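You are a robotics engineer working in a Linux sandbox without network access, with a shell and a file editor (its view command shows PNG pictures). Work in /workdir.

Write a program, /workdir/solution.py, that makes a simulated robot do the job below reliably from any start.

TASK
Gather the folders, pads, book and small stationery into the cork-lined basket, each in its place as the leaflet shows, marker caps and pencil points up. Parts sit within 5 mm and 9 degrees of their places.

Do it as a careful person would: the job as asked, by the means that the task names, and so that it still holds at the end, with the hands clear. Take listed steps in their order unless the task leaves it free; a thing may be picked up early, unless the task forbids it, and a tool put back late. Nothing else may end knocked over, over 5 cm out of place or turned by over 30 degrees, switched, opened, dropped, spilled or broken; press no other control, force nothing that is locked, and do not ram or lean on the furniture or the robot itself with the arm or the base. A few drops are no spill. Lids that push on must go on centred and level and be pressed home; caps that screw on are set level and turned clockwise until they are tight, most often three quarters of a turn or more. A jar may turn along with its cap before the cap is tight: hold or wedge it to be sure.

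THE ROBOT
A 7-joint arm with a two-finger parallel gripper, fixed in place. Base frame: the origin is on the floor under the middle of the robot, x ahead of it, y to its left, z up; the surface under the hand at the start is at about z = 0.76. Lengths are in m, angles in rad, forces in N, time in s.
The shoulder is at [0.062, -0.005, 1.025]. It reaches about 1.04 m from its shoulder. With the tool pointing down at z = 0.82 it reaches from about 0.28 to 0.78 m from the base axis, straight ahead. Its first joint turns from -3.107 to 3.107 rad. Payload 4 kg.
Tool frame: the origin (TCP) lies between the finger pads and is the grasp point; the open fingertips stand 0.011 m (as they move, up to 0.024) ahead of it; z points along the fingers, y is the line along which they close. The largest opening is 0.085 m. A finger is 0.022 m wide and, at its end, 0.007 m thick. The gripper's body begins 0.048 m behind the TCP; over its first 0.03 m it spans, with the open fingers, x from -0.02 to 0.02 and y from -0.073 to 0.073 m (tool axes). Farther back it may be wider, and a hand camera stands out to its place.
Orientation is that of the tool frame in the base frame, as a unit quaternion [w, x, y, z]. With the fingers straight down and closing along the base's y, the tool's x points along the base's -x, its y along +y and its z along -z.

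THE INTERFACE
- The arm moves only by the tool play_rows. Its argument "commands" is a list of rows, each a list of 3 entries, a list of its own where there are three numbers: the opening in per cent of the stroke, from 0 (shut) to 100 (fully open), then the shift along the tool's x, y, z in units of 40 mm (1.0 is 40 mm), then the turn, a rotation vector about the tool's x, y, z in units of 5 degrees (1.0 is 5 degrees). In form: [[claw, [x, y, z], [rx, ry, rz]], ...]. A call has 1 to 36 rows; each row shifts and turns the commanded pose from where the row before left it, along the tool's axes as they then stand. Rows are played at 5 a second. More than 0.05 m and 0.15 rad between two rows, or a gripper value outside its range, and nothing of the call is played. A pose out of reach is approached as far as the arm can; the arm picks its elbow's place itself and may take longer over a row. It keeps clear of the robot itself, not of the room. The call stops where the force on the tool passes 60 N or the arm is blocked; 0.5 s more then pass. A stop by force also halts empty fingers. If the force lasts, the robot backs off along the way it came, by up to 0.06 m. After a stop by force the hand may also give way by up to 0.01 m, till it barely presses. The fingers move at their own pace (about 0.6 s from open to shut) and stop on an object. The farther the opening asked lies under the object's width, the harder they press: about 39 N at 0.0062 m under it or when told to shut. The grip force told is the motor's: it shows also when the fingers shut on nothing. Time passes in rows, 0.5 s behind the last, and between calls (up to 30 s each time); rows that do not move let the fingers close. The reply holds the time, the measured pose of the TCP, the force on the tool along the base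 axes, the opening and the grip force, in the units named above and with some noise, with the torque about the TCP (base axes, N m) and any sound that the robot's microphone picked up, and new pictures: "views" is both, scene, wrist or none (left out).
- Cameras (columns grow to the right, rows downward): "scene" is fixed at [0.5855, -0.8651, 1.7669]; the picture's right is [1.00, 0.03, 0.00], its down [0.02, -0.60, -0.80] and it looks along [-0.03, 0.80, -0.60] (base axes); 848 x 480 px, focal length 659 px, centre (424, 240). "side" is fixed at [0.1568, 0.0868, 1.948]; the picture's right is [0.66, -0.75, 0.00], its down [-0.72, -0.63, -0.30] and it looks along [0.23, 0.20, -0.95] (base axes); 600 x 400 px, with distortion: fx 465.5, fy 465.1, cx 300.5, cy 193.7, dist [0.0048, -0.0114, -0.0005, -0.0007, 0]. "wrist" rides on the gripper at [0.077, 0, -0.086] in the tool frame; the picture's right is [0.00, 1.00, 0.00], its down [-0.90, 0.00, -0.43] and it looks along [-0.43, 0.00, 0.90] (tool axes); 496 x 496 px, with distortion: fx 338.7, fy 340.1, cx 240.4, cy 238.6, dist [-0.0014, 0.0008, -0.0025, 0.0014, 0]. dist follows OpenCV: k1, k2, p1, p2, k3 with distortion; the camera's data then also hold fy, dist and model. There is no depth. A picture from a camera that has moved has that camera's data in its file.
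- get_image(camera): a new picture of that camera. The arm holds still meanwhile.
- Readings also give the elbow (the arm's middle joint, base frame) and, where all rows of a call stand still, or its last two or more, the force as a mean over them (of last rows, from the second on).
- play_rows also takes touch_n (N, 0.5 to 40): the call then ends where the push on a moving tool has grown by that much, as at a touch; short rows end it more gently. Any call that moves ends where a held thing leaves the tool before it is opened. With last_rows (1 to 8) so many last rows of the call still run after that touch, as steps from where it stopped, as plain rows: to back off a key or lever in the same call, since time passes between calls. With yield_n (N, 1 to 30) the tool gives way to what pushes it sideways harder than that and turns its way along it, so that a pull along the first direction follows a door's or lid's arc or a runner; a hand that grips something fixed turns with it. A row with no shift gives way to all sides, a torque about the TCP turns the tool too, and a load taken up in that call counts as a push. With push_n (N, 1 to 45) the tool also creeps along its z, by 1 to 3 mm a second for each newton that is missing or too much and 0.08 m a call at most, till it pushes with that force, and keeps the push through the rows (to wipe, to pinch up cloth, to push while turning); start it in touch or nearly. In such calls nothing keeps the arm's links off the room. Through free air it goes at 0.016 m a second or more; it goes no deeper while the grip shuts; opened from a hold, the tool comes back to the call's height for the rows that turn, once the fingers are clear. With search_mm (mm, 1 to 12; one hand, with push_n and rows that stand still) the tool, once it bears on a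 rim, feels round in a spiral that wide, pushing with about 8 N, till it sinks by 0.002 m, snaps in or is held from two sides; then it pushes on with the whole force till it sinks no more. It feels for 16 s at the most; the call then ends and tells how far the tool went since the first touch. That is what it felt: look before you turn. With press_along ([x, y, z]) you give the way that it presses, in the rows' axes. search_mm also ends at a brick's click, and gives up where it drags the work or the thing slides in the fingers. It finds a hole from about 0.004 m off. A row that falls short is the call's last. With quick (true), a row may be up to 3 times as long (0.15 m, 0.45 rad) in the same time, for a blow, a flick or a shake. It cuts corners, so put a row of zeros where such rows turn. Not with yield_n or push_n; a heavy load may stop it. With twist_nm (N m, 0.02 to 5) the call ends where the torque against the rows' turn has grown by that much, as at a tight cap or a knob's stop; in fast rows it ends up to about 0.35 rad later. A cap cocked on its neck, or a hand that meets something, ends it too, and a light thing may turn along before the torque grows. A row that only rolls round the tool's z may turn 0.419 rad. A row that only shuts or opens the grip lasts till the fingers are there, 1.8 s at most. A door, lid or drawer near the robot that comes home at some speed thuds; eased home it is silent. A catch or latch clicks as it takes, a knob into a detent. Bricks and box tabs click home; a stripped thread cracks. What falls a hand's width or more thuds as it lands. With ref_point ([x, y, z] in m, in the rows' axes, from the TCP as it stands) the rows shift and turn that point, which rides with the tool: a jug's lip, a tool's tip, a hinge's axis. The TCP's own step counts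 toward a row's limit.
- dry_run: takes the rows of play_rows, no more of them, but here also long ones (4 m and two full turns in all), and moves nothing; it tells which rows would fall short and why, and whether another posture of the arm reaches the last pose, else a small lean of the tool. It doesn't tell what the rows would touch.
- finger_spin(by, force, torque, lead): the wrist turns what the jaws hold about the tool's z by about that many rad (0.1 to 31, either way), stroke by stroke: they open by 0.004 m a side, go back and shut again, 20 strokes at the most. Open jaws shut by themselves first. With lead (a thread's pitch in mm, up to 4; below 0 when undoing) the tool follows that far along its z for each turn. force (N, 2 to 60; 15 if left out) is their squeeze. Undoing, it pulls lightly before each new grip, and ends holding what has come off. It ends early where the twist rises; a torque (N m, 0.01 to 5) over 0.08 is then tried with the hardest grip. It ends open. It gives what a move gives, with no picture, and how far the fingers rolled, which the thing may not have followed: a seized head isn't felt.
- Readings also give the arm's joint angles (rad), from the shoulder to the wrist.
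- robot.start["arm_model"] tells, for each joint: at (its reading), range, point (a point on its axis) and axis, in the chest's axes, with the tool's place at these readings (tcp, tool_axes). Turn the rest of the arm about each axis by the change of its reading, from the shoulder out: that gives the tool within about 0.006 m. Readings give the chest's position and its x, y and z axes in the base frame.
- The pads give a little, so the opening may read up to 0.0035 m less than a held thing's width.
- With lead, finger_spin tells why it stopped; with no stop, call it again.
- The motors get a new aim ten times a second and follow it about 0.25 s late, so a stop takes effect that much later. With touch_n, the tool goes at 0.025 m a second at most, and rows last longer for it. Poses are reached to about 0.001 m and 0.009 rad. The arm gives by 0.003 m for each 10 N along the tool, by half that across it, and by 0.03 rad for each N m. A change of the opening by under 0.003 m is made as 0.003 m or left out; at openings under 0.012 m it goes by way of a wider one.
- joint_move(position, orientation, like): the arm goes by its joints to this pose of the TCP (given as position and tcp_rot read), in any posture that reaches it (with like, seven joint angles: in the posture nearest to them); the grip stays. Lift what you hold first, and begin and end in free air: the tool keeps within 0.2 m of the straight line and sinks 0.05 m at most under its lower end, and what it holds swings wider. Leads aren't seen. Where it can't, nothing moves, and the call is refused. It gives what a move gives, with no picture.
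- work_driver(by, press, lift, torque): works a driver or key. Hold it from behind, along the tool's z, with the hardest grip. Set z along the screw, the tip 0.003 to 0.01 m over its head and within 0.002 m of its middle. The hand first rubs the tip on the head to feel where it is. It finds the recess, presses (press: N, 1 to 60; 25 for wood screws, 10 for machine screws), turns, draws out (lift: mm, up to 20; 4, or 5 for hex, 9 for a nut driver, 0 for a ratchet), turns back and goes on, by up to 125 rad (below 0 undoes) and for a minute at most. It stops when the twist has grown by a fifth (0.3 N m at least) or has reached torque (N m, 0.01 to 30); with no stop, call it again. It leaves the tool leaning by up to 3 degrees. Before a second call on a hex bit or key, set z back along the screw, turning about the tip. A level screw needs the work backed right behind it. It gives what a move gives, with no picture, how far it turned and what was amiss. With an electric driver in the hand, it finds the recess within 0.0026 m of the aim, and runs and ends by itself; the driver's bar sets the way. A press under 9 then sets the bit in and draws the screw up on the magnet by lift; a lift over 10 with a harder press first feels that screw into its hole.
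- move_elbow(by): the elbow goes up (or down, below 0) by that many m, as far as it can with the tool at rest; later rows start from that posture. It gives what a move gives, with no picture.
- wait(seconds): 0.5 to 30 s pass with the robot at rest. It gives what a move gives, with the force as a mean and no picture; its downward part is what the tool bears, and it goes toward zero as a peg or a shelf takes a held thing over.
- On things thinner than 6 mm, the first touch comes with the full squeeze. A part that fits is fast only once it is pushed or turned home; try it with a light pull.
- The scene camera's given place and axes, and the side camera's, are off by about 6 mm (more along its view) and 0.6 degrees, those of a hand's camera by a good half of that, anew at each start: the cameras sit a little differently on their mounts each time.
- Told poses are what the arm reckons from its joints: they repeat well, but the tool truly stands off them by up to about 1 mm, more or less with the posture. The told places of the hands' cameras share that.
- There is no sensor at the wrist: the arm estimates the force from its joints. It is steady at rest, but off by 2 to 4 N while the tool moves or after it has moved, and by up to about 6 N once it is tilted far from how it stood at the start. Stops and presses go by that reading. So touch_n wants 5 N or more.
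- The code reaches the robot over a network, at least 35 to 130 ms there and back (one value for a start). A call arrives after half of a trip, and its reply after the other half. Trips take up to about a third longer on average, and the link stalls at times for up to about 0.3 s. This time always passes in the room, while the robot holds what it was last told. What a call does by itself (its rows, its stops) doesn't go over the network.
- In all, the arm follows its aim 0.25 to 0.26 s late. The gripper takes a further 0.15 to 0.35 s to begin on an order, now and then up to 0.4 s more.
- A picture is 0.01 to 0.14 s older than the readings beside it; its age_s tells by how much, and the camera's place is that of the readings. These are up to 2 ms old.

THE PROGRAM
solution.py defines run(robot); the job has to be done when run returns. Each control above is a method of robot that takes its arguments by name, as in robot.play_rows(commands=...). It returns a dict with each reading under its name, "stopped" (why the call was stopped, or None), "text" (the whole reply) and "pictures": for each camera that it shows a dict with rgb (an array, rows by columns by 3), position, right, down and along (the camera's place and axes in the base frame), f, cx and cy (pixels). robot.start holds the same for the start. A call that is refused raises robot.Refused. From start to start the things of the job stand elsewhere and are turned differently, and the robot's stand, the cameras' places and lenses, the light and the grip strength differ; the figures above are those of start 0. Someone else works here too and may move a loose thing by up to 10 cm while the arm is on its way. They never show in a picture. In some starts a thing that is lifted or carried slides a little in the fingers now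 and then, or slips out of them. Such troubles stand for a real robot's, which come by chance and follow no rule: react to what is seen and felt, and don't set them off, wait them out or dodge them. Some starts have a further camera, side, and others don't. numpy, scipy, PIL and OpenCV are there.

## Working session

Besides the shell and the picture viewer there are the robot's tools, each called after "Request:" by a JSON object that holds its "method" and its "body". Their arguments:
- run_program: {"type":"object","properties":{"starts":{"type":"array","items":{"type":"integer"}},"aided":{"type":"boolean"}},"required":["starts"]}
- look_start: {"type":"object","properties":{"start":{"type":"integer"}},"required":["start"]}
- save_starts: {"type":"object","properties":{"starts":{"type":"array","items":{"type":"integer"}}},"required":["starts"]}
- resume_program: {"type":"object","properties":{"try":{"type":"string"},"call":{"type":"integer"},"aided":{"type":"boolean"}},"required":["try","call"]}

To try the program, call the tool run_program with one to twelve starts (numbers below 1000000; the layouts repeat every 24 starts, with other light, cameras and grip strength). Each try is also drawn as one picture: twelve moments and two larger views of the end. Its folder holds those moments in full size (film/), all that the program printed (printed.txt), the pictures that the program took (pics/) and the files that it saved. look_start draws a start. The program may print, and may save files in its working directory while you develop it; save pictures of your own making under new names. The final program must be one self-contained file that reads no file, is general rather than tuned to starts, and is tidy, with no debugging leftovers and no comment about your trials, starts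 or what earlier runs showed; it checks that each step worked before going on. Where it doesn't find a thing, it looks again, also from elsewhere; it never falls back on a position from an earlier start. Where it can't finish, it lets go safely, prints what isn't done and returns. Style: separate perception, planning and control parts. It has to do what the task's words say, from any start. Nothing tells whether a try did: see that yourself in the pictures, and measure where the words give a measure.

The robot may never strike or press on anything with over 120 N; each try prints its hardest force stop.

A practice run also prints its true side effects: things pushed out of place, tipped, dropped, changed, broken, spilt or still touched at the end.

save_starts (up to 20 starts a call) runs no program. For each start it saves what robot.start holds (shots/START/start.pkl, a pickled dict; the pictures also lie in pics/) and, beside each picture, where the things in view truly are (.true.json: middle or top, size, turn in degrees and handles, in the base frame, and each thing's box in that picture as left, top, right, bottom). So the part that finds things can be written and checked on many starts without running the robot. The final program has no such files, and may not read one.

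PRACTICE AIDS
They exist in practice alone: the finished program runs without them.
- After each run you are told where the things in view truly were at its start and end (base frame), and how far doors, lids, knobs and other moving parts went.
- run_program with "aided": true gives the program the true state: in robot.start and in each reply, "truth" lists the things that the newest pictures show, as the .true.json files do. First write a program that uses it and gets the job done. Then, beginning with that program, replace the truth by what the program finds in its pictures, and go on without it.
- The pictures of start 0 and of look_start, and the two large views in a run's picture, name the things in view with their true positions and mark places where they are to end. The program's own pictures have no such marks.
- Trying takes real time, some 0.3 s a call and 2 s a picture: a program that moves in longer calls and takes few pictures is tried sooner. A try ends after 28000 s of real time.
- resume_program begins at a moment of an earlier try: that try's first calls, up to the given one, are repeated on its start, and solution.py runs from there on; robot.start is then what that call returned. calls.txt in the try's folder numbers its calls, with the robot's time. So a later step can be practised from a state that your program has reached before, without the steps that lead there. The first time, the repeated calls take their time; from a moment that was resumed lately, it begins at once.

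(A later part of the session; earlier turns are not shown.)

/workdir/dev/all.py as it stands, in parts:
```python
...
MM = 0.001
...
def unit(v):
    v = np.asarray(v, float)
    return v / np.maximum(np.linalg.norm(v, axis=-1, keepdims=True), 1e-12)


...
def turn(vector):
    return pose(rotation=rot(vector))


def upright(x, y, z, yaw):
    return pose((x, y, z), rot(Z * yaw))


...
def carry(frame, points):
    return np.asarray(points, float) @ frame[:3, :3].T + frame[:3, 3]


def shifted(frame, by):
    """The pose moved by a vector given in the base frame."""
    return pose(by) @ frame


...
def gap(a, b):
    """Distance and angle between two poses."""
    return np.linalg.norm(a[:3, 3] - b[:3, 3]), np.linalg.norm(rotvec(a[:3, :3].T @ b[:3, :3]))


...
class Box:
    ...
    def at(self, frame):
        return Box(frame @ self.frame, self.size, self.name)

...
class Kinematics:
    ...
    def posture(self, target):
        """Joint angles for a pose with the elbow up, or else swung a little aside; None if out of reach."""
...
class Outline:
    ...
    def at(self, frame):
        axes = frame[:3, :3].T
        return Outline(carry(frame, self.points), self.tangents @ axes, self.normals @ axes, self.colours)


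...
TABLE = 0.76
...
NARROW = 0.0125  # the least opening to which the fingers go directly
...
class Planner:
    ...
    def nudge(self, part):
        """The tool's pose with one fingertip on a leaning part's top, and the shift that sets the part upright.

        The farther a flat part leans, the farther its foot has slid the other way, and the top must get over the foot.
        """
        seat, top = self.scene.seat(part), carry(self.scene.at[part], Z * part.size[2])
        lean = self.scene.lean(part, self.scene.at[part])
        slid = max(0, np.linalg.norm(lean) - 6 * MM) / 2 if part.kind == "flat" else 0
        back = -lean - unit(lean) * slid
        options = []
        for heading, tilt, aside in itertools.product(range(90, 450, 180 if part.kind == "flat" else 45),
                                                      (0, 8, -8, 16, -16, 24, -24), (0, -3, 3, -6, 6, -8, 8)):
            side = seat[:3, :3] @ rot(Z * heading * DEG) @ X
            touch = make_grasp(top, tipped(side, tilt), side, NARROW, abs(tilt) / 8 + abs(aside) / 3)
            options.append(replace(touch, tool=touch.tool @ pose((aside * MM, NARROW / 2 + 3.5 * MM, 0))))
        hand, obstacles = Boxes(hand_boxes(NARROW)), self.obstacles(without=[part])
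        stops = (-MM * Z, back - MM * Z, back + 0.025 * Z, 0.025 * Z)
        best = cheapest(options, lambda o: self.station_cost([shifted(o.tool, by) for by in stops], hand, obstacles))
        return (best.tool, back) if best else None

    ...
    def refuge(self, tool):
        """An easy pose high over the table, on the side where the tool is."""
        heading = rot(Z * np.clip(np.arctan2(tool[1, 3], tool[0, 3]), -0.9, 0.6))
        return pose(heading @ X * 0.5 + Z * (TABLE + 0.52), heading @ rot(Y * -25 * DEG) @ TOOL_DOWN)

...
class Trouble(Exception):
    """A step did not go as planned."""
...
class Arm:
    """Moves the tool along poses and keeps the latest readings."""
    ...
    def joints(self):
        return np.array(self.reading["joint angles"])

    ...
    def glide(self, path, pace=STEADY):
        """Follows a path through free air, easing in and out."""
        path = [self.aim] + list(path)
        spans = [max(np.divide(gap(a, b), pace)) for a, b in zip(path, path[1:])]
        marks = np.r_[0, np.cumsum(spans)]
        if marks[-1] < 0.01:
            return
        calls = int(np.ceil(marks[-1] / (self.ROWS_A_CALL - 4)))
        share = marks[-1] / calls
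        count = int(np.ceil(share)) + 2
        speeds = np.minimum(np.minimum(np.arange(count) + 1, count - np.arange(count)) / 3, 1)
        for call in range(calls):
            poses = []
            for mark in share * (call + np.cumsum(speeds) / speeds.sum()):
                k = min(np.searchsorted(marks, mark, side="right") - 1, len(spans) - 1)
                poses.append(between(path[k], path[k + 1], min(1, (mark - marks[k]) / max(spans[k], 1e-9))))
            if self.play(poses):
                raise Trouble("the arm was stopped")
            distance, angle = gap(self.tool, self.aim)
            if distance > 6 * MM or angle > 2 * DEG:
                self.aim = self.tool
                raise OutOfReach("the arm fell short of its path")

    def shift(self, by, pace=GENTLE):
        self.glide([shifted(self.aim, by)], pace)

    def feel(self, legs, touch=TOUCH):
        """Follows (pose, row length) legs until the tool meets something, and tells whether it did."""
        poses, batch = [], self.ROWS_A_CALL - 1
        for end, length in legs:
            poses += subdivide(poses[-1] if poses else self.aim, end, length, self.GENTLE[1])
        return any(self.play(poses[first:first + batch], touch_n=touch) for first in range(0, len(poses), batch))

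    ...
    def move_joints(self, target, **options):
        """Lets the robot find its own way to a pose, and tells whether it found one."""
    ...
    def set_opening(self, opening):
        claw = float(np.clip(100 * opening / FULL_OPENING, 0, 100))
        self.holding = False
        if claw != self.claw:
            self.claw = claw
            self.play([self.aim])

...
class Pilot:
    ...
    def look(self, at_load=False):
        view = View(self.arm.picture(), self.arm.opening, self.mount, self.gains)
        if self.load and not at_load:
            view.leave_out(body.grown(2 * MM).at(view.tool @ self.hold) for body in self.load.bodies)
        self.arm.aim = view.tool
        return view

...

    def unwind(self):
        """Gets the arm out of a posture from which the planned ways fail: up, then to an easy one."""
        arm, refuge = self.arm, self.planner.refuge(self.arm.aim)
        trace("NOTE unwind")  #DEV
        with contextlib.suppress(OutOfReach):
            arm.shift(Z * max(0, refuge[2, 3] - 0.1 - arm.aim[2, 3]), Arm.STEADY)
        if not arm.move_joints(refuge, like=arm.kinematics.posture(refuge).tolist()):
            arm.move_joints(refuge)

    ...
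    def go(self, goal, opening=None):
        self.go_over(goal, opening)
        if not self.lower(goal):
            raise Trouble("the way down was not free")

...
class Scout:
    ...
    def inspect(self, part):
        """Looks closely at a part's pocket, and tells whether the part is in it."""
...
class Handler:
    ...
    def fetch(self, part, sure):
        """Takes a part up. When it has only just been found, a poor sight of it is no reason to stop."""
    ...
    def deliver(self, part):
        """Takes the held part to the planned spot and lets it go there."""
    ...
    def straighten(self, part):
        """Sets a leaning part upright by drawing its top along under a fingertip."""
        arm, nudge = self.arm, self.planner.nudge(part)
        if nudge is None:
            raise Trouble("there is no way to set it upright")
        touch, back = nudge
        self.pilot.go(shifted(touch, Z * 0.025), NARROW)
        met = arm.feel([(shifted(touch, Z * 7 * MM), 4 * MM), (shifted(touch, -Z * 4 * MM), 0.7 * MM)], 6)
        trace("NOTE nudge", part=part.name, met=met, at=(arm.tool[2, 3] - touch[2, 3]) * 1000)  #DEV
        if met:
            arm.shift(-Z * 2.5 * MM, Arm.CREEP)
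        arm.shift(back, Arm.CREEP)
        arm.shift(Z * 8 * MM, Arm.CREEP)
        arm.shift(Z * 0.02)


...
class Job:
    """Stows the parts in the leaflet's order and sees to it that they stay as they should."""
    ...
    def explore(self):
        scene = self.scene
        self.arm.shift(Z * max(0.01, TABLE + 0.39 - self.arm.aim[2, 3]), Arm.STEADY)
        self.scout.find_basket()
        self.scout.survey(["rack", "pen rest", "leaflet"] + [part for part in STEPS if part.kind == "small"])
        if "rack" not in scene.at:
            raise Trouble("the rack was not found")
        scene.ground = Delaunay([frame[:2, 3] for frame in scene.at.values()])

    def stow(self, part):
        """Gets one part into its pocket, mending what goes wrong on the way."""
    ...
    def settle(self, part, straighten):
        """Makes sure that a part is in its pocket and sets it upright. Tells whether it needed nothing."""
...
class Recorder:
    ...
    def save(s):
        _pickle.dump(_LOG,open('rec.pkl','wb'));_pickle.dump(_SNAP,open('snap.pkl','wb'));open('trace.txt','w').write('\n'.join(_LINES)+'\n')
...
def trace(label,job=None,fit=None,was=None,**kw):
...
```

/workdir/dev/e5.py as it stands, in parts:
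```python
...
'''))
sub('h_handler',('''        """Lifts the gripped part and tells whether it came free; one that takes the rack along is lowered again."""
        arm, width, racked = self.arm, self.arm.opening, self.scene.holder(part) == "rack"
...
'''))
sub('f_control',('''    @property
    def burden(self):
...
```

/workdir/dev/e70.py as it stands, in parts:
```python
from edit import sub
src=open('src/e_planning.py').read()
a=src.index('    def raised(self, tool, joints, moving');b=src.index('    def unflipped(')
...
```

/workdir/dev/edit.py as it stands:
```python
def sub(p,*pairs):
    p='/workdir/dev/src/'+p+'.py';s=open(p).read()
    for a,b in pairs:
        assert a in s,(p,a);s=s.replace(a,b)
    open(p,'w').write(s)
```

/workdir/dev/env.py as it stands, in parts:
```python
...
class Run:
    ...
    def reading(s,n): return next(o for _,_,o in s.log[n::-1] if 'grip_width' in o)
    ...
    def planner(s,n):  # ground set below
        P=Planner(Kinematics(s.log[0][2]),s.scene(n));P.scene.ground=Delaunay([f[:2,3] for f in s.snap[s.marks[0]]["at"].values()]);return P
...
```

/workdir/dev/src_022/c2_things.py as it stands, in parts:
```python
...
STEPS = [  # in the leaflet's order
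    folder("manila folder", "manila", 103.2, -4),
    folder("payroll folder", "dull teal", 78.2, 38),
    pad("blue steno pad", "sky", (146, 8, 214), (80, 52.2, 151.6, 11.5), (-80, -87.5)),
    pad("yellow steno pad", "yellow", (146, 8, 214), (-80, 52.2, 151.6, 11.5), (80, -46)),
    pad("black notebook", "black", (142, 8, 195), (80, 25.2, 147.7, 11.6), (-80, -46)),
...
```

```bash
cd /workdir && grep -l "blocked" runs/*/trace.txt; grep -h "blocked" runs/*/trace.txt | cut -c1-150 | head; cat dev/exp_pen.py; cat dev/build.py; sed -n 40,58p dev/src/c2_things.py; cat dev/rec.py
```

```text
runs/018_start105/trace.txt
runs/019_start32/trace.txt
runs/027_start42/trace.txt
 507 STOP call play_rows why stopped in row 12: the arm was blocked (hand on something outside); th force 0.0 -0.4 0.6
 199 STOP call play_rows why stopped in row 8: the arm was blocked; the commanded pose is now the m force -0.1 1.0 -16.2
   1 STOP call play_rows why stopped in row 1: the arm was blocked (arm near the robot's body); the force 0.4 0.1 0.5
def _run(self):
    self.explore();part=PENCILS[1];self.stow(part)
    arm,scene=self.arm,self.scene;seat=scene.seat(part);mid=carry(seat,part.middle);B=scene.at['basket'][:3,:3]
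    def state():
        t=arm.reading['truth'];t=t['things'] if isinstance(t,dict) else t
        t=min(t,key=lambda t:np.linalg.norm(np.array(t['centre'])-mid));return np.r_[B.T@(t['centre']-mid)*1000,t['tilt']]
    def tool(heading,along,tilt=30):
        approach=tipped(-Z,tilt,X);g=make_grasp(part.middle+Z*along+approach*7.5*MM,approach,Z,part.size[1],0)
        return seat@turn(Z*heading*DEG)@g.tool
    self.pilot.go(tool(105,0.02)@pose(-Z*0.055),0.03);self.pilot.look();out=[]
    rng=np.random.default_rng(0)
    for i in range(168):
        v=(i//2)%7;along=0.059 if v==4 else -0.005 if v==6 else 0.02;h=(165,105)[i%2]
        t=tool(h,along);arm.set_opening(0.03)
        arm.glide([arm.aim@pose(-Z*0.0)]+[tool(k,along)@pose(-Z*0.022) for k in np.linspace(270-h,h,5)]+[t],(0.012,0.12))
        ok=arm.grip(part.size[1])
        for dz in {0:(2,0.5),2:(4,),3:(2,-0.8),6:(2,0.5)}.get(v,()): arm.glide([shifted(t,Z*dz*MM)],Arm.CREEP)
        a=state()
        arm.set_opening(0.05 if v==5 else NARROW);arm.glide([arm.aim@pose(-Z*0.022)],Arm.GENTLE);arm.play([arm.aim]*4)
        out.append(np.r_[v,h,ok,a,state()]);np.save('exp.npy',np.array(out))
    trace("==== end", job=self)
Job.run=_run
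Job.report=lambda self:None
import glob,sys,re
src=''.join(open(f).read() for f in sorted(glob.glob('/workdir/dev/src/*.py')))
devsrc=src.rstrip()+'\n\n\n'+open('/workdir/dev/rec.py').read()
def load_all(g): open('/workdir/dev/all.py','w').write(devsrc); exec(compile(devsrc,'/workdir/dev/all.py','exec'),g)
if __name__=='__main__':
    if sys.argv[1:]==['final']:
        open('/workdir/solution.py','w').write(''.join(l for l in src.splitlines(True) if not l.rstrip().endswith('#DEV')).rstrip()+'\n')
    else:
        open('/workdir/solution.py','w').write(devsrc+''.join('\n\n'+open(f).read() for f in sys.argv[1:]))
    open('/workdir/dev/all.py','w').write(devsrc)
    def middle(self):
        return Z * self.size[2] / 2

    @property
    def holder(self):
        return {"flat": "rack", "pack": "rack", "pen": "pen rest"}.get(self.kind)


def in_rack(x, y, lean=0.0):
    return pose(np.array([x, y, 5]) * MM, rot(X * -lean * DEG))


def on_rest(place, length, height):
    """Pens lie side by side along the rest's y, pointing along its x."""
    return pose(np.array([-length / 2, place, height]) * MM, rot(Y * 90 * DEG))


def folder(name, colour, v, y):
    shape = Shape(block(colour, 305, 6, (0, 225)))
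import pickle as _pickle, time as _time, copy as _copy, traceback as _tb
_T0=_time.time();_LOG=[];_LINES=[];_SNAP={}
class Recorder:
    def __init__(s,r): s._r=r; s.start=r.start; s.Refused=r.Refused; _LOG.clear();_LINES.clear();_SNAP.clear();_LOG.append(('start',{},s.strip(r.start)))
    def strip(s,o):
        o=dict(o)
        if o.get('pictures'): o['pictures']={k:dict(v,rgb=cv2.imencode('.png',np.asarray(v['rgb']))[1]) for k,v in o['pictures'].items()}
        return o
    def __getattr__(s,n):
        f=getattr(s._r,n)
        def g(**k):
            try: o=f(**k)
            except s.Refused as e: _LOG.append((n,k,{'refused':str(e)}));trace('REFUSED',why=str(e));raise
            _LOG.append((n,k,s.strip(o)))
            if o.get('stopped'): trace('STOP',call=n,why=o['stopped'][:70],force=np.array(o['wrist_force']))
            return o
        return g
    def save(s):
        _pickle.dump(_LOG,open('rec.pkl','wb'));_pickle.dump(_SNAP,open('snap.pkl','wb'));open('trace.txt','w').write('\n'.join(_LINES)+'\n')
def _nm(k): return k if isinstance(k,str) else k.name
def trace(label,job=None,fit=None,was=None,**kw):
    n=len(_LOG)-1;t='%4d %s'%(n,label)
    if job is not None:
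        _SNAP[n]=dict(at={_nm(k):v.copy() for k,v in job.scene.at.items()},placed=[p.name for p in job.scene.placed],mount=job.pilot.mount,gains=job.pilot.gains,claw=job.arm.claw,label=label)
        t+=' t=%.0f wall %.0f cpu %.0f'%(job.arm.reading['time'],_time.time()-_T0,_time.process_time())
    if fit is not None:
        _SNAP[(n,label)]=(fit.frame,was)
        t+=' sup %.2f n %d'%(fit.support,fit.count)
        if was is not None:
            d=inverse(was)@fit.frame;t+=' d %s r %s'%(' '.join('%.1f'%x for x in d[:3,3]*1000),' '.join('%.1f'%x for x in np.degrees(rotvec(d))))
    for k,v in kw.items(): t+=' %s %s'%(k,' '.join('%.1f'%x for x in np.ravel(v)) if isinstance(v,(float,np.ndarray)) else str(v)[:70])
    _LINES.append(t)

FAULTS={}
def fault(where,h,part):
    f=FAULTS.get((where,part.name))
    if f: FAULTS[where,part.name]=f[1:];trace('NOTE fault '+where);f[0](h,part)
```

```bash
cd /workdir/dev && sed -n 57,62p src/c2_things.py && python3 - <<'E'
from edit import sub
sub('e_planning',
('''        """The tool's pose with one fingertip on a leaning part's top, and the shift that sets the part upright.

        The farther a flat part leans, the farther its foot has slid the other way, and the top must get over the foot.
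        """
''','''        """The tool's pose with one fingertip on a leaning part's top, and the shifts from there that set it upright.

        A flat part is first tipped farther, till its foot slides to the slot's other wall; against that it stays up.
        """
'''),
("""        slid = max(0, np.linalg.norm(lean) - 6 * MM) / 2 if part.kind == "flat" else 0
        back = -lean - unit(lean) * slid
""","""        tops = [0]
        if part.kind == "flat":
            play = part.mouth[3] - part.size[1]
            tops = [max(np.linalg.norm(lean), play * (part.size[2] / part.depth - 0.8)), -play / 2 - 1.5 * MM]
        drags = [unit(lean) * offset - lean for offset in tops]
"""),
("""        stops = (-MM * Z, back - MM * Z, back + 0.025 * Z, 0.025 * Z)
""","""        stops = [drag - MM * Z for drag in [0 * Z] + drags] + [drags[-1] + 0.025 * Z, 0.025 * Z]
"""),
("(best.tool, back) if best","(best.tool, drags) if best"))
sub('h_handler',
("touch, back = nudge","touch, drags = nudge"),
("""        arm.shift(back, Arm.CREEP)
""","""        arm.glide([shifted(arm.aim, drag) for drag in drags], Arm.CREEP)
"""))
E
cat > exp_flat.py <<'E'
def _run(self):
    arm,scene=self.arm,self.scene;planner=self.pilot.planner
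    if abs(arm.joints[0]-1.381)<0.01:
        try: arm.shift(Z*0.016,Arm.STEADY)
        except Trouble as e: print('rise',e)
        try: arm.glide([turn(Z*-0.1)@shifted(arm.aim,Z*0.016)]);print('turn ok',arm.joints)
        except Trouble as e: print('turn',e)
        try: arm.glide([turn(Z*0.1)@arm.aim]);print('back ok',arm.joints)
        except Trouble as e: print('back',e,arm.joints,arm.reading['stopped'])
        r=planner.refuge(arm.aim);print('refuge',arm.move_joints(r,like=arm.kinematics.posture(r).tolist()),arm.joints)
        return
    self.explore();out=[];rng=np.random.default_rng(0)
    for part in STEPS[:3]:
        self.stow(part)
        if part is STEPS[0]: continue
        seat=scene.seat(part);mid=carry(seat,part.middle);B=scene.at['basket'][:3,:3];self.scout.inspect(part)
        def state():
            t=arm.reading['truth'];t=t['things'] if isinstance(t,dict) else t
            t=min(t,key=lambda t:np.linalg.norm(np.array(t['centre'])-mid));return np.r_[(B.T@(t['centre']-mid)*1000)[1],t['tilt']]
        def believe(top): scene.at[part]=seat@turn(X*-top*MM/part.size[2])
        def do(touch,drags):
            arm.glide([shifted(arm.aim,Z*0.0),shifted(touch,Z*0.02)]) if gap(arm.aim,touch)[0]<0.05 and gap(arm.aim,touch)[1]<0.3 else self.pilot.go(shifted(touch,Z*0.025),NARROW)
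            met=arm.feel([(shifted(touch,Z*7*MM),4*MM),(shifted(touch,-Z*4*MM),0.7*MM)],6)
            if met: arm.shift(-Z*2.5*MM,Arm.CREEP)
            arm.glide([shifted(arm.aim,d) for d in drags],Arm.CREEP);s=state()
            arm.shift(Z*8*MM,Arm.CREEP);arm.shift(Z*0.012);return s
        for i in range(12):
            s=state()
            if s[1]<2:
                believe(2*s[0]+0.01);touch,_=planner.nudge(part);to=rng.choice([-8,8]);do(touch,[B@Y*(to-2*s[0])*MM])
            s=state();believe(2.05*s[0]+0.01);n=planner.nudge(part)
            if n is None: print('no nudge',s);continue
            a=do(*n);arm.play([arm.aim]*4);print(part.name[:7],np.round(np.r_[s,a,state()],1))
        scene.at[part]=seat;self.settle(part,True)
    trace("==== end", job=self)
Job.run=_run
Job.report=lambda self:None
E
cd /workdir && python3 dev/build.py dev/exp_flat.py && python3 -c "import solution"
```

```text
def folder(name, colour, v, y):
    shape = Shape(block(colour, 305, 6, (0, 225)))
    return Part(name, (305, 6, 225), shape, (0, v, 311.5, 9), 48.5, "flat", in_rack(0, y, 2))


def pad(name, colour, size, mouth, home, depth=48.5):
```

Request:
{"method": "run_program", "body": {"starts": [42,38,43,36], "aided": true}}

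```text
start 42: the program ran to its end; ended at 10 s after 4 calls; force stops 0; side effects: none; picture: runs/028_start42/film.png
truly, at the start (base frame, m): manila folder middle [0.19, 0.671, 0.878], turned 31.0 degrees; payroll folder middle [0.168, 0.707, 0.878], turned 31.0 degrees; steno pad middle [0.282, 0.672, 0.872], turned 31.0 degrees; steno pad middle [0.166, 0.554, 0.872], turned 31.0 degrees; spiral notebook middle [0.303, 0.636, 0.862], turned 31.0 degrees; spiral notebook middle [0.144, 0.59, 0.862], turned 31.0 degrees; paperback book middle [0.307, 0.59, 0.852], turned 31.0 degrees; battery pack middle [0.178, 0.513, 0.82], turned 31.0 degrees; pencil middle [0.648, 0.135, 0.779], turned -48.0 degrees; pencil middle [0.701, 0.076, 0.779], turned -48.0 degrees; flip chart marker middle [0.675, 0.105, 0.783], turned -48.0 degrees; flip chart marker middle [0.729, 0.045, 0.783], turned -48.0 degrees; flip chart marker middle [0.622, 0.165, 0.783], turned -48.0 degrees; stapler middle [0.441, 0.134, 0.774], turned 33.0 degrees; stapler middle [0.248, 0.352, 0.774], turned 163.0 degrees; wall charger middle [0.624, -0.041, 0.79], turned 54.0 degrees
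truly, at the end (base frame, m): manila folder middle [0.19, 0.671, 0.878], turned 31.0 degrees; payroll folder middle [0.168, 0.707, 0.878], turned 31.0 degrees; steno pad middle [0.282, 0.672, 0.872], turned 31.0 degrees; steno pad middle [0.166, 0.554, 0.872], turned 31.0 degrees; spiral notebook middle [0.303, 0.636, 0.862], turned 31.0 degrees; spiral notebook middle [0.144, 0.59, 0.862], turned 31.0 degrees; paperback book middle [0.307, 0.59, 0.852], turned 31.0 degrees; battery pack middle [0.178, 0.513, 0.82], turned 31.0 degrees; pencil middle [0.648, 0.135, 0.779], turned -48.0 degrees; pencil middle [0.701, 0.076, 0.779], turned -48.0 degrees; flip chart marker middle [0.675, 0.105, 0.783], turned -48.0 degrees; flip chart marker middle [0.729, 0.045, 0.783], turned -48.0 degrees; flip chart marker middle [0.622, 0.165, 0.783], turned -48.0 degrees; stapler middle [0.441, 0.134, 0.774], turned 33.0 degrees; stapler middle [0.248, 0.352, 0.774], turned 163.0 degrees; wall charger middle [0.624, -0.041, 0.79], turned 54.0 degrees
rise the arm was stopped
turn ok [ 1.312  0.096  0.033  1.424 -0.005  1.621  1.763]
back the arm was stopped [ 1.332  0.103  0.005  1.417 -0.002  1.621  1.756] stopped in row 4: the arm was blocked (arm near the robot's body); the commanded pose is now the measured one
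refuge True [ 0.354  0.089 -0.403  1.11   0.096  1.52  -0.131]

start 38: the program ran to its end; ended at 1048 s after 414 calls; force stops 0; side effects: none; picture: runs/028_start38/film.png
truly, at the start (base frame, m): manila folder middle [0.255, 0.625, 0.878], turned 40.0 degrees; payroll folder middle [0.227, 0.657, 0.878], turned 40.0 degrees; steno pad middle [0.345, 0.642, 0.872], turned 40.0 degrees; steno pad middle [0.25, 0.507, 0.872], turned 40.0 degrees; spiral notebook middle [0.372, 0.61, 0.862], turned 40.0 degrees; spiral notebook middle [0.223, 0.539, 0.862], turned 40.0 degrees; paperback book middle [0.384, 0.565, 0.852], turned 40.0 degrees; battery pack middle [0.269, 0.468, 0.82], turned 40.0 degrees; pencil middle [0.737, 0.147, 0.779], turned -49.0 degrees; pencil middle [0.79, 0.087, 0.779], turned -49.0 degrees; flip chart marker middle [0.764, 0.117, 0.783], turned -49.0 degrees; flip chart marker middle [0.816, 0.056, 0.783], turned -49.0 degrees; flip chart marker middle [0.711, 0.177, 0.783], turned -49.0 degrees; stapler middle [0.612, 0.036, 0.774], turned 40.0 degrees; stapler middle [0.338, 0.255, 0.774], turned -9.0 degrees; wall charger middle [0.685, -0.072, 0.79], turned -68.0 degrees
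truly, at the end (base frame, m): manila folder middle [0.59, 0.405, 0.88], turned -45.0 degrees; payroll folder middle [0.571, 0.389, 0.88], turned -45.0 degrees; steno pad middle [0.345, 0.642, 0.872], turned 40.0 degrees; steno pad middle [0.607, 0.314, 0.875], turned -45.0 degrees; spiral notebook middle [0.372, 0.61, 0.862], turned 40.0 degrees; spiral notebook middle [0.223, 0.539, 0.862], turned 40.0 degrees; paperback book middle [0.384, 0.565, 0.852], turned 40.0 degrees; battery pack middle [0.269, 0.468, 0.82], turned 40.0 degrees; pencil middle [0.737, 0.147, 0.779], turned -49.0 degrees; pencil middle [0.79, 0.087, 0.779], turned -49.0 degrees; flip chart marker middle [0.764, 0.117, 0.783], turned -49.0 degrees; flip chart marker middle [0.816, 0.056, 0.783], turned -49.0 degrees; flip chart marker middle [0.711, 0.177, 0.783], turned -49.0 degrees; stapler middle [0.612, 0.036, 0.774], turned 40.0 degrees; stapler middle [0.338, 0.255, 0.774], turned -9.0 degrees; wall charger middle [0.685, -0.072, 0.79], turned -68.0 degrees
payroll [ 4.6  2.  -2.4  1.   6.1  3. ]
payroll [ 6.1  3.  -1.   0.  -1.   0. ]
payroll [ 6.1  3.  -1.7  0.  -1.   0. ]
payroll [ 6.1  3.  -1.7  0.  -1.   0. ]
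payroll [-3.8  2.   2.5  1.   3.2  1. ]
payroll [-3.8  3.   1.8  0.   1.8  0. ]
payroll [-5.3  3.   1.8  0.   1.8  0. ]
payroll [-5.3  3.   3.2  1.   1.8  0. ]
payroll [-5.3  3.   2.5  1.   3.2  1. ]
payroll [-4.6  3.   1.8  0.   3.2  1. ]
payroll [ 4.6  2.  -2.4  1.  -3.8  2. ]
payroll [-3.8  2.   1.1  0.  -5.3  4. ]
blue st [ 1.1  0.  -1.7  1.  -3.2  2. ]
blue st [-3.2  2.   2.5  1.  -5.3  4. ]
blue st [-5.3  4.   1.8  0.  -6.   4. ]
blue st [-6.   4.   1.8  0.   2.5  0. ]
blue st [ 1.1  0.  -1.7  1.  -0.3  0. ]
blue st [ 5.3  3.  -1.7  0.  -0.3  0. ]
blue st [ 6.   4.  -1.   0.  -0.3  0. ]
blue st [ 6.   4.  -1.   0.   6.7  4. ]
blue st [ 6.7  4.  -1.7  0.  -1.   0. ]
blue st [ 6.7  4.  -1.7  0.  -0.3  0. ]
blue st [ 6.   4.  -1.   0.  -0.3  0. ]
blue st [ 6.   4.  -1.7  0.  -0.3  0. ]

start 43: the program ran to its end; ended at 1041 s after 407 calls; force stops 0; side effects: none; picture: runs/028_start43/film.png
truly, at the start (base frame, m): manila folder middle [0.076, 0.686, 0.878], turned 38.0 degrees; payroll folder middle [0.05, 0.719, 0.878], turned 38.0 degrees; steno pad middle [0.167, 0.7, 0.872], turned 38.0 degrees; steno pad middle [0.068, 0.568, 0.872], turned 38.0 degrees; spiral notebook middle [0.193, 0.667, 0.862], turned 38.0 degrees; spiral notebook middle [0.042, 0.601, 0.862], turned 38.0 degrees; paperback book middle [0.204, 0.622, 0.852], turned 38.0 degrees; battery pack middle [0.086, 0.529, 0.82], turned 38.0 degrees; pencil middle [0.553, 0.277, 0.779], turned -45.0 degrees; pencil middle [0.609, 0.22, 0.779], turned -45.0 degrees; flip chart marker middle [0.582, 0.247, 0.783], turned -45.0 degrees; flip chart marker middle [0.638, 0.191, 0.783], turned -45.0 degrees; flip chart marker middle [0.526, 0.304, 0.783], turned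 -45.0 degrees; stapler middle [0.288, 0.222, 0.774], turned -45.0 degrees; stapler middle [0.046, 0.405, 0.774], turned -48.0 degrees; wall charger middle [0.585, 0.06, 0.79], turned 123.0 degrees
truly, at the end (base frame, m): manila folder middle [0.412, 0.512, 0.88], turned -45.0 degrees; payroll folder middle [0.394, 0.493, 0.88], turned -45.0 degrees; steno pad middle [0.167, 0.7, 0.872], turned 38.0 degrees; steno pad middle [0.431, 0.418, 0.875], turned -45.0 degrees; spiral notebook middle [0.193, 0.667, 0.862], turned 38.0 degrees; spiral notebook middle [0.042, 0.601, 0.862], turned 38.0 degrees; paperback book middle [0.204, 0.622, 0.852], turned 38.0 degrees; battery pack middle [0.086, 0.529, 0.82], turned 38.0 degrees; pencil middle [0.553, 0.277, 0.779], turned -45.0 degrees; pencil middle [0.609, 0.22, 0.779], turned -45.0 degrees; flip chart marker middle [0.582, 0.247, 0.783], turned -45.0 degrees; flip chart marker middle [0.638, 0.191, 0.783], turned -45.0 degrees; flip chart marker middle [0.526, 0.304, 0.783], turned -45.0 degrees; stapler middle [0.288, 0.222, 0.774], turned -45.0 degrees; stapler middle [0.046, 0.405, 0.774], turned -48.0 degrees; wall charger middle [0.585, 0.06, 0.79], turned 123.0 degrees
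payroll [ 4.5  3.  -1.9  0.  -1.2  0. ]
payroll [ 4.5  3.  -1.2  0.   5.9  4. ]
payroll [ 5.9  4.  -1.2  1.  -2.6  0. ]
payroll [ 5.9  4.  -1.2  1.   5.9  4. ]
payroll [ 5.9  4.  -1.2  0.   5.9  4. ]
payroll [ 5.9  4.  -1.2  0.   5.9  4. ]
payroll [ 5.9  4.  -1.2  1.   5.9  4. ]
payroll [ 5.9  4.  -1.2  1.   5.9  4. ]
payroll [ 5.9  4.  -1.2  0.   5.9  4. ]
payroll [ 5.9  4.  -1.2  0.   5.9  4. ]
payroll [ 5.9  4.  -1.2  0.   5.9  4. ]
payroll [ 5.9  4.  -1.2  0.   5.9  4. ]
blue st [-5.   3.   2.   1.  -0.1  0. ]
blue st [-5.7  3.   2.   1.  -0.1  0. ]
blue st [-6.5  4.   2.   1.   0.6  0. ]
blue st [-6.5  4.   2.   1.   0.6  0. ]
blue st [-6.5  4.   1.3  0.  -6.5  4. ]
blue st [-6.5  4.   1.3  0.   1.3  0. ]
blue st [-7.2  4.   2.   0.   0.6  0. ]
blue st [ 3.4  2.  -2.2  0.  -1.5  0. ]
blue st [ 4.9  4.  -0.8  1.  -2.2  0. ]
blue st [ 6.3  4.  -1.5  0.  -2.2  0. ]
blue st [ 6.3  5.  -1.5  0.  -2.2  0. ]
blue st [ 6.3  5.  -2.2  0.   6.3  5. ]

start 36: the program ran to its end; ended at 1025 s after 425 calls; force stops 0; side effects: none; picture: runs/028_start36/film.png
truly, at the start (base frame, m): manila folder middle [0.227, 0.637, 0.878], turned 41.0 degrees; payroll folder middle [0.199, 0.668, 0.878], turned 41.0 degrees; steno pad middle [0.317, 0.655, 0.872], turned 41.0 degrees; steno pad middle [0.224, 0.518, 0.872], turned 41.0 degrees; spiral notebook middle [0.345, 0.624, 0.862], turned 41.0 degrees; spiral notebook middle [0.197, 0.55, 0.862], turned 41.0 degrees; paperback book middle [0.357, 0.579, 0.852], turned 41.0 degrees; battery pack middle [0.244, 0.48, 0.82], turned 41.0 degrees; pencil middle [0.727, 0.141, 0.779], turned -73.0 degrees; pencil middle [0.75, 0.064, 0.779], turned -73.0 degrees; flip chart marker middle [0.739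, 0.102, 0.783], turned -73.0 degrees; flip chart marker middle [0.762, 0.025, 0.783], turned -73.0 degrees; flip chart marker middle [0.715, 0.178, 0.783], turned -73.0 degrees; stapler middle [0.344, 0.19, 0.774], turned -47.0 degrees; stapler middle [0.172, 0.32, 0.774], turned -59.0 degrees; wall charger middle [0.609, -0.072, 0.79], turned 16.0 degrees
truly, at the end (base frame, m): manila folder middle [0.518, 0.405, 0.88], turned -45.0 degrees; payroll folder middle [0.502, 0.388, 0.88], turned -45.0 degrees; steno pad middle [0.317, 0.655, 0.872], turned 41.0 degrees; steno pad middle [0.538, 0.312, 0.875], turned -45.0 degrees; spiral notebook middle [0.345, 0.624, 0.862], turned 41.0 degrees; spiral notebook middle [0.197, 0.55, 0.862], turned 41.0 degrees; paperback book middle [0.357, 0.579, 0.852], turned 41.0 degrees; battery pack middle [0.244, 0.48, 0.82], turned 41.0 degrees; pencil middle [0.727, 0.141, 0.779], turned -73.0 degrees; pencil middle [0.75, 0.064, 0.779], turned -73.0 degrees; flip chart marker middle [0.739, 0.102, 0.783], turned -73.0 degrees; flip chart marker middle [0.762, 0.025, 0.783], turned -73.0 degrees; flip chart marker middle [0.715, 0.178, 0.783], turned -73.0 degrees; stapler middle [0.344, 0.19, 0.774], turned -47.0 degrees; stapler middle [0.172, 0.32, 0.774], turned -59.0 degrees; wall charger middle [0.609, -0.072, 0.79], turned 16.0 degrees
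payroll [ 5.4  2.  -1.7  1.  -3.1  1. ]
payroll [ 5.4  3.  -1.7  1.   6.8  4. ]
payroll [ 6.8  4.  -1.7  0.  -0.3  0. ]
payroll [ 6.8  4.  -1.7  0.  -0.3  0. ]
payroll [-3.1  2.   2.5  0.   4.   1. ]
payroll [-4.5  3.   2.5  0.   1.1  0. ]
payroll [-4.5  3.   1.1  0.   1.1  0. ]
payroll [-4.5  3.   1.1  0.  -5.9  4. ]
payroll [-5.9  4.   1.8  0.  -5.9  4. ]
payroll [-5.9  4.   1.8  0.  -5.9  4. ]
payroll [-5.9  4.   1.8  0.  -5.9  4. ]
payroll [-5.9  4.   1.8  0.  -5.9  4. ]
blue st [-4.6  3.   2.5  1.   4.6  2. ]
blue st [ 4.6  2.  -1.8  1.   0.4  0. ]
blue st [-3.9  2.   2.5  0.   2.5  0. ]
blue st [ 2.5  0.  -2.5  2.  -4.6  3. ]
blue st [-4.6  3.   2.5  1.   1.1  0. ]
blue st [-4.6  3.   2.5  0.   2.5  0. ]
blue st [ 2.5  0.  -1.8  2.  -4.6  3. ]
blue st [-4.6  3.   2.5  0.   2.5  0. ]
blue st [ 2.5  0.  -2.5  2.  -4.6  3. ]
blue st [-4.6  3.   2.5  1.   1.1  0. ]
blue st [ 1.1  0.  -1.8  1.   0.4  0. ]
blue st [ 5.3  3.  -1.8  1.  -0.3  0. ]
```

```bash
cd /workdir/dev && python3 - <<'E'
from edit import sub
sub('f_control',
("""            if self.play(poses):
                raise Trouble("the arm was stopped")
""","""            if why := self.play(poses):
                raise (OutOfReach if "robot's body" in why else Trouble)("the arm was stopped")
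"""),
("""    def unwind(self):
""","""    def set_out(self):
        \"\"\"Lifts the hand over everything on the table, turning the arm away from the mast as it rises.\"\"\"
        aim = self.arm.aim
        away = turn(-Z * np.clip(np.arctan2(aim[1, 3], aim[0, 3]) - 0.9, 0, 0.4))
        self.arm.glide([away @ shifted(aim, Z * max(0.01, TABLE + 0.39 - aim[2, 3]))])

    def unwind(self):
"""))
sub('i_job',
("""        self.arm.shift(Z * max(0.01, TABLE + 0.39 - self.arm.aim[2, 3]), Arm.STEADY)
""",""),
("""        self.explore()
        for part in STEPS:
""","""        try:
            self.pilot.set_out()
            self.explore()
        except Trouble:
            self.pilot.unwind()
            self.explore()
        for part in STEPS:
"""))
E
cat > exp_flat.py <<'E'
def _run(self):
    arm,scene=self.arm,self.scene;planner=self.pilot.planner
    self.pilot.set_out();self.explore();out=[];rng=np.random.default_rng(int(arm.reading['time']*10))
    for part in STEPS[:3]:
        self.handler.fetch(part,True);self.handler.deliver(part)
        if part is STEPS[0]: continue
        seat=scene.seat(part);mid=carry(seat,part.middle);B=scene.at['basket'][:3,:3];self.pilot.look()
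        def state():
            t=arm.reading['truth'];t=t['things'] if isinstance(t,dict) else t
            t=min(t,key=lambda t:np.linalg.norm(np.array(t['centre'])-mid));return np.r_[(B.T@(t['centre']-mid)*1000)[1],t['tilt']]
        def believe(top): scene.at[part]=seat@turn(X*-top*MM/part.size[2])
        def do(touch,drags,v):
            touch=shifted(touch,B@X*rng.uniform(-15,15)*MM)
            if gap(arm.aim,touch)[0]<0.07 and gap(arm.aim,touch)[1]<0.3: arm.set_opening(NARROW);arm.glide([shifted(touch,Z*0.012)])
            else: self.pilot.go(shifted(touch,Z*0.025),NARROW)
            met=arm.feel([(shifted(touch,Z*7*MM),4*MM),(shifted(touch,-Z*4*MM),0.7*MM)],6)
            if met: arm.shift(-Z*2.5*MM,Arm.CREEP)
            arm.glide([shifted(arm.aim,d) for d in drags],Arm.CREEP);s=state()
            if v in(0,1): arm.set_opening(0.07)
            if v==3: arm.shift(Z*8*MM,Arm.CREEP)
            arm.shift(Z*0.016);return s
        for i in range(8):
            s=state();v=i%4
            if s[1]<2:
                believe(2*s[0]+0.01);touch,_=planner.nudge(part);to=rng.choice([-8.5,8.5]);do(touch,[B@Y*(to-2*s[0])*MM],2)
            s=state()
            if s[1]<2: continue
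            top=2.05*s[0];believe(top);n=planner.nudge(part)
            if n is None: continue
            one=[B@Y*-(top+np.sign(top)*max(0,abs(top)-6)/2)*MM]
            a=do(n[0],n[1] if v==1 else one,v);arm.play([arm.aim]*4);out.append(np.r_[STEPS.index(part),v,s,a,state()]);np.save('exp.npy',np.array(out))
        if part is STEPS[1] and state()[0]<-3: believe(2.05*state()[0]);do(*planner.nudge(part),0)
        scene.at[part]=seat
    trace("==== end", job=self)
Job.run=_run
Job.report=lambda self:None
E
cd /workdir && python3 dev/build.py dev/exp_flat.py && python3 -c "import solution"
```

```text
(no output)
```

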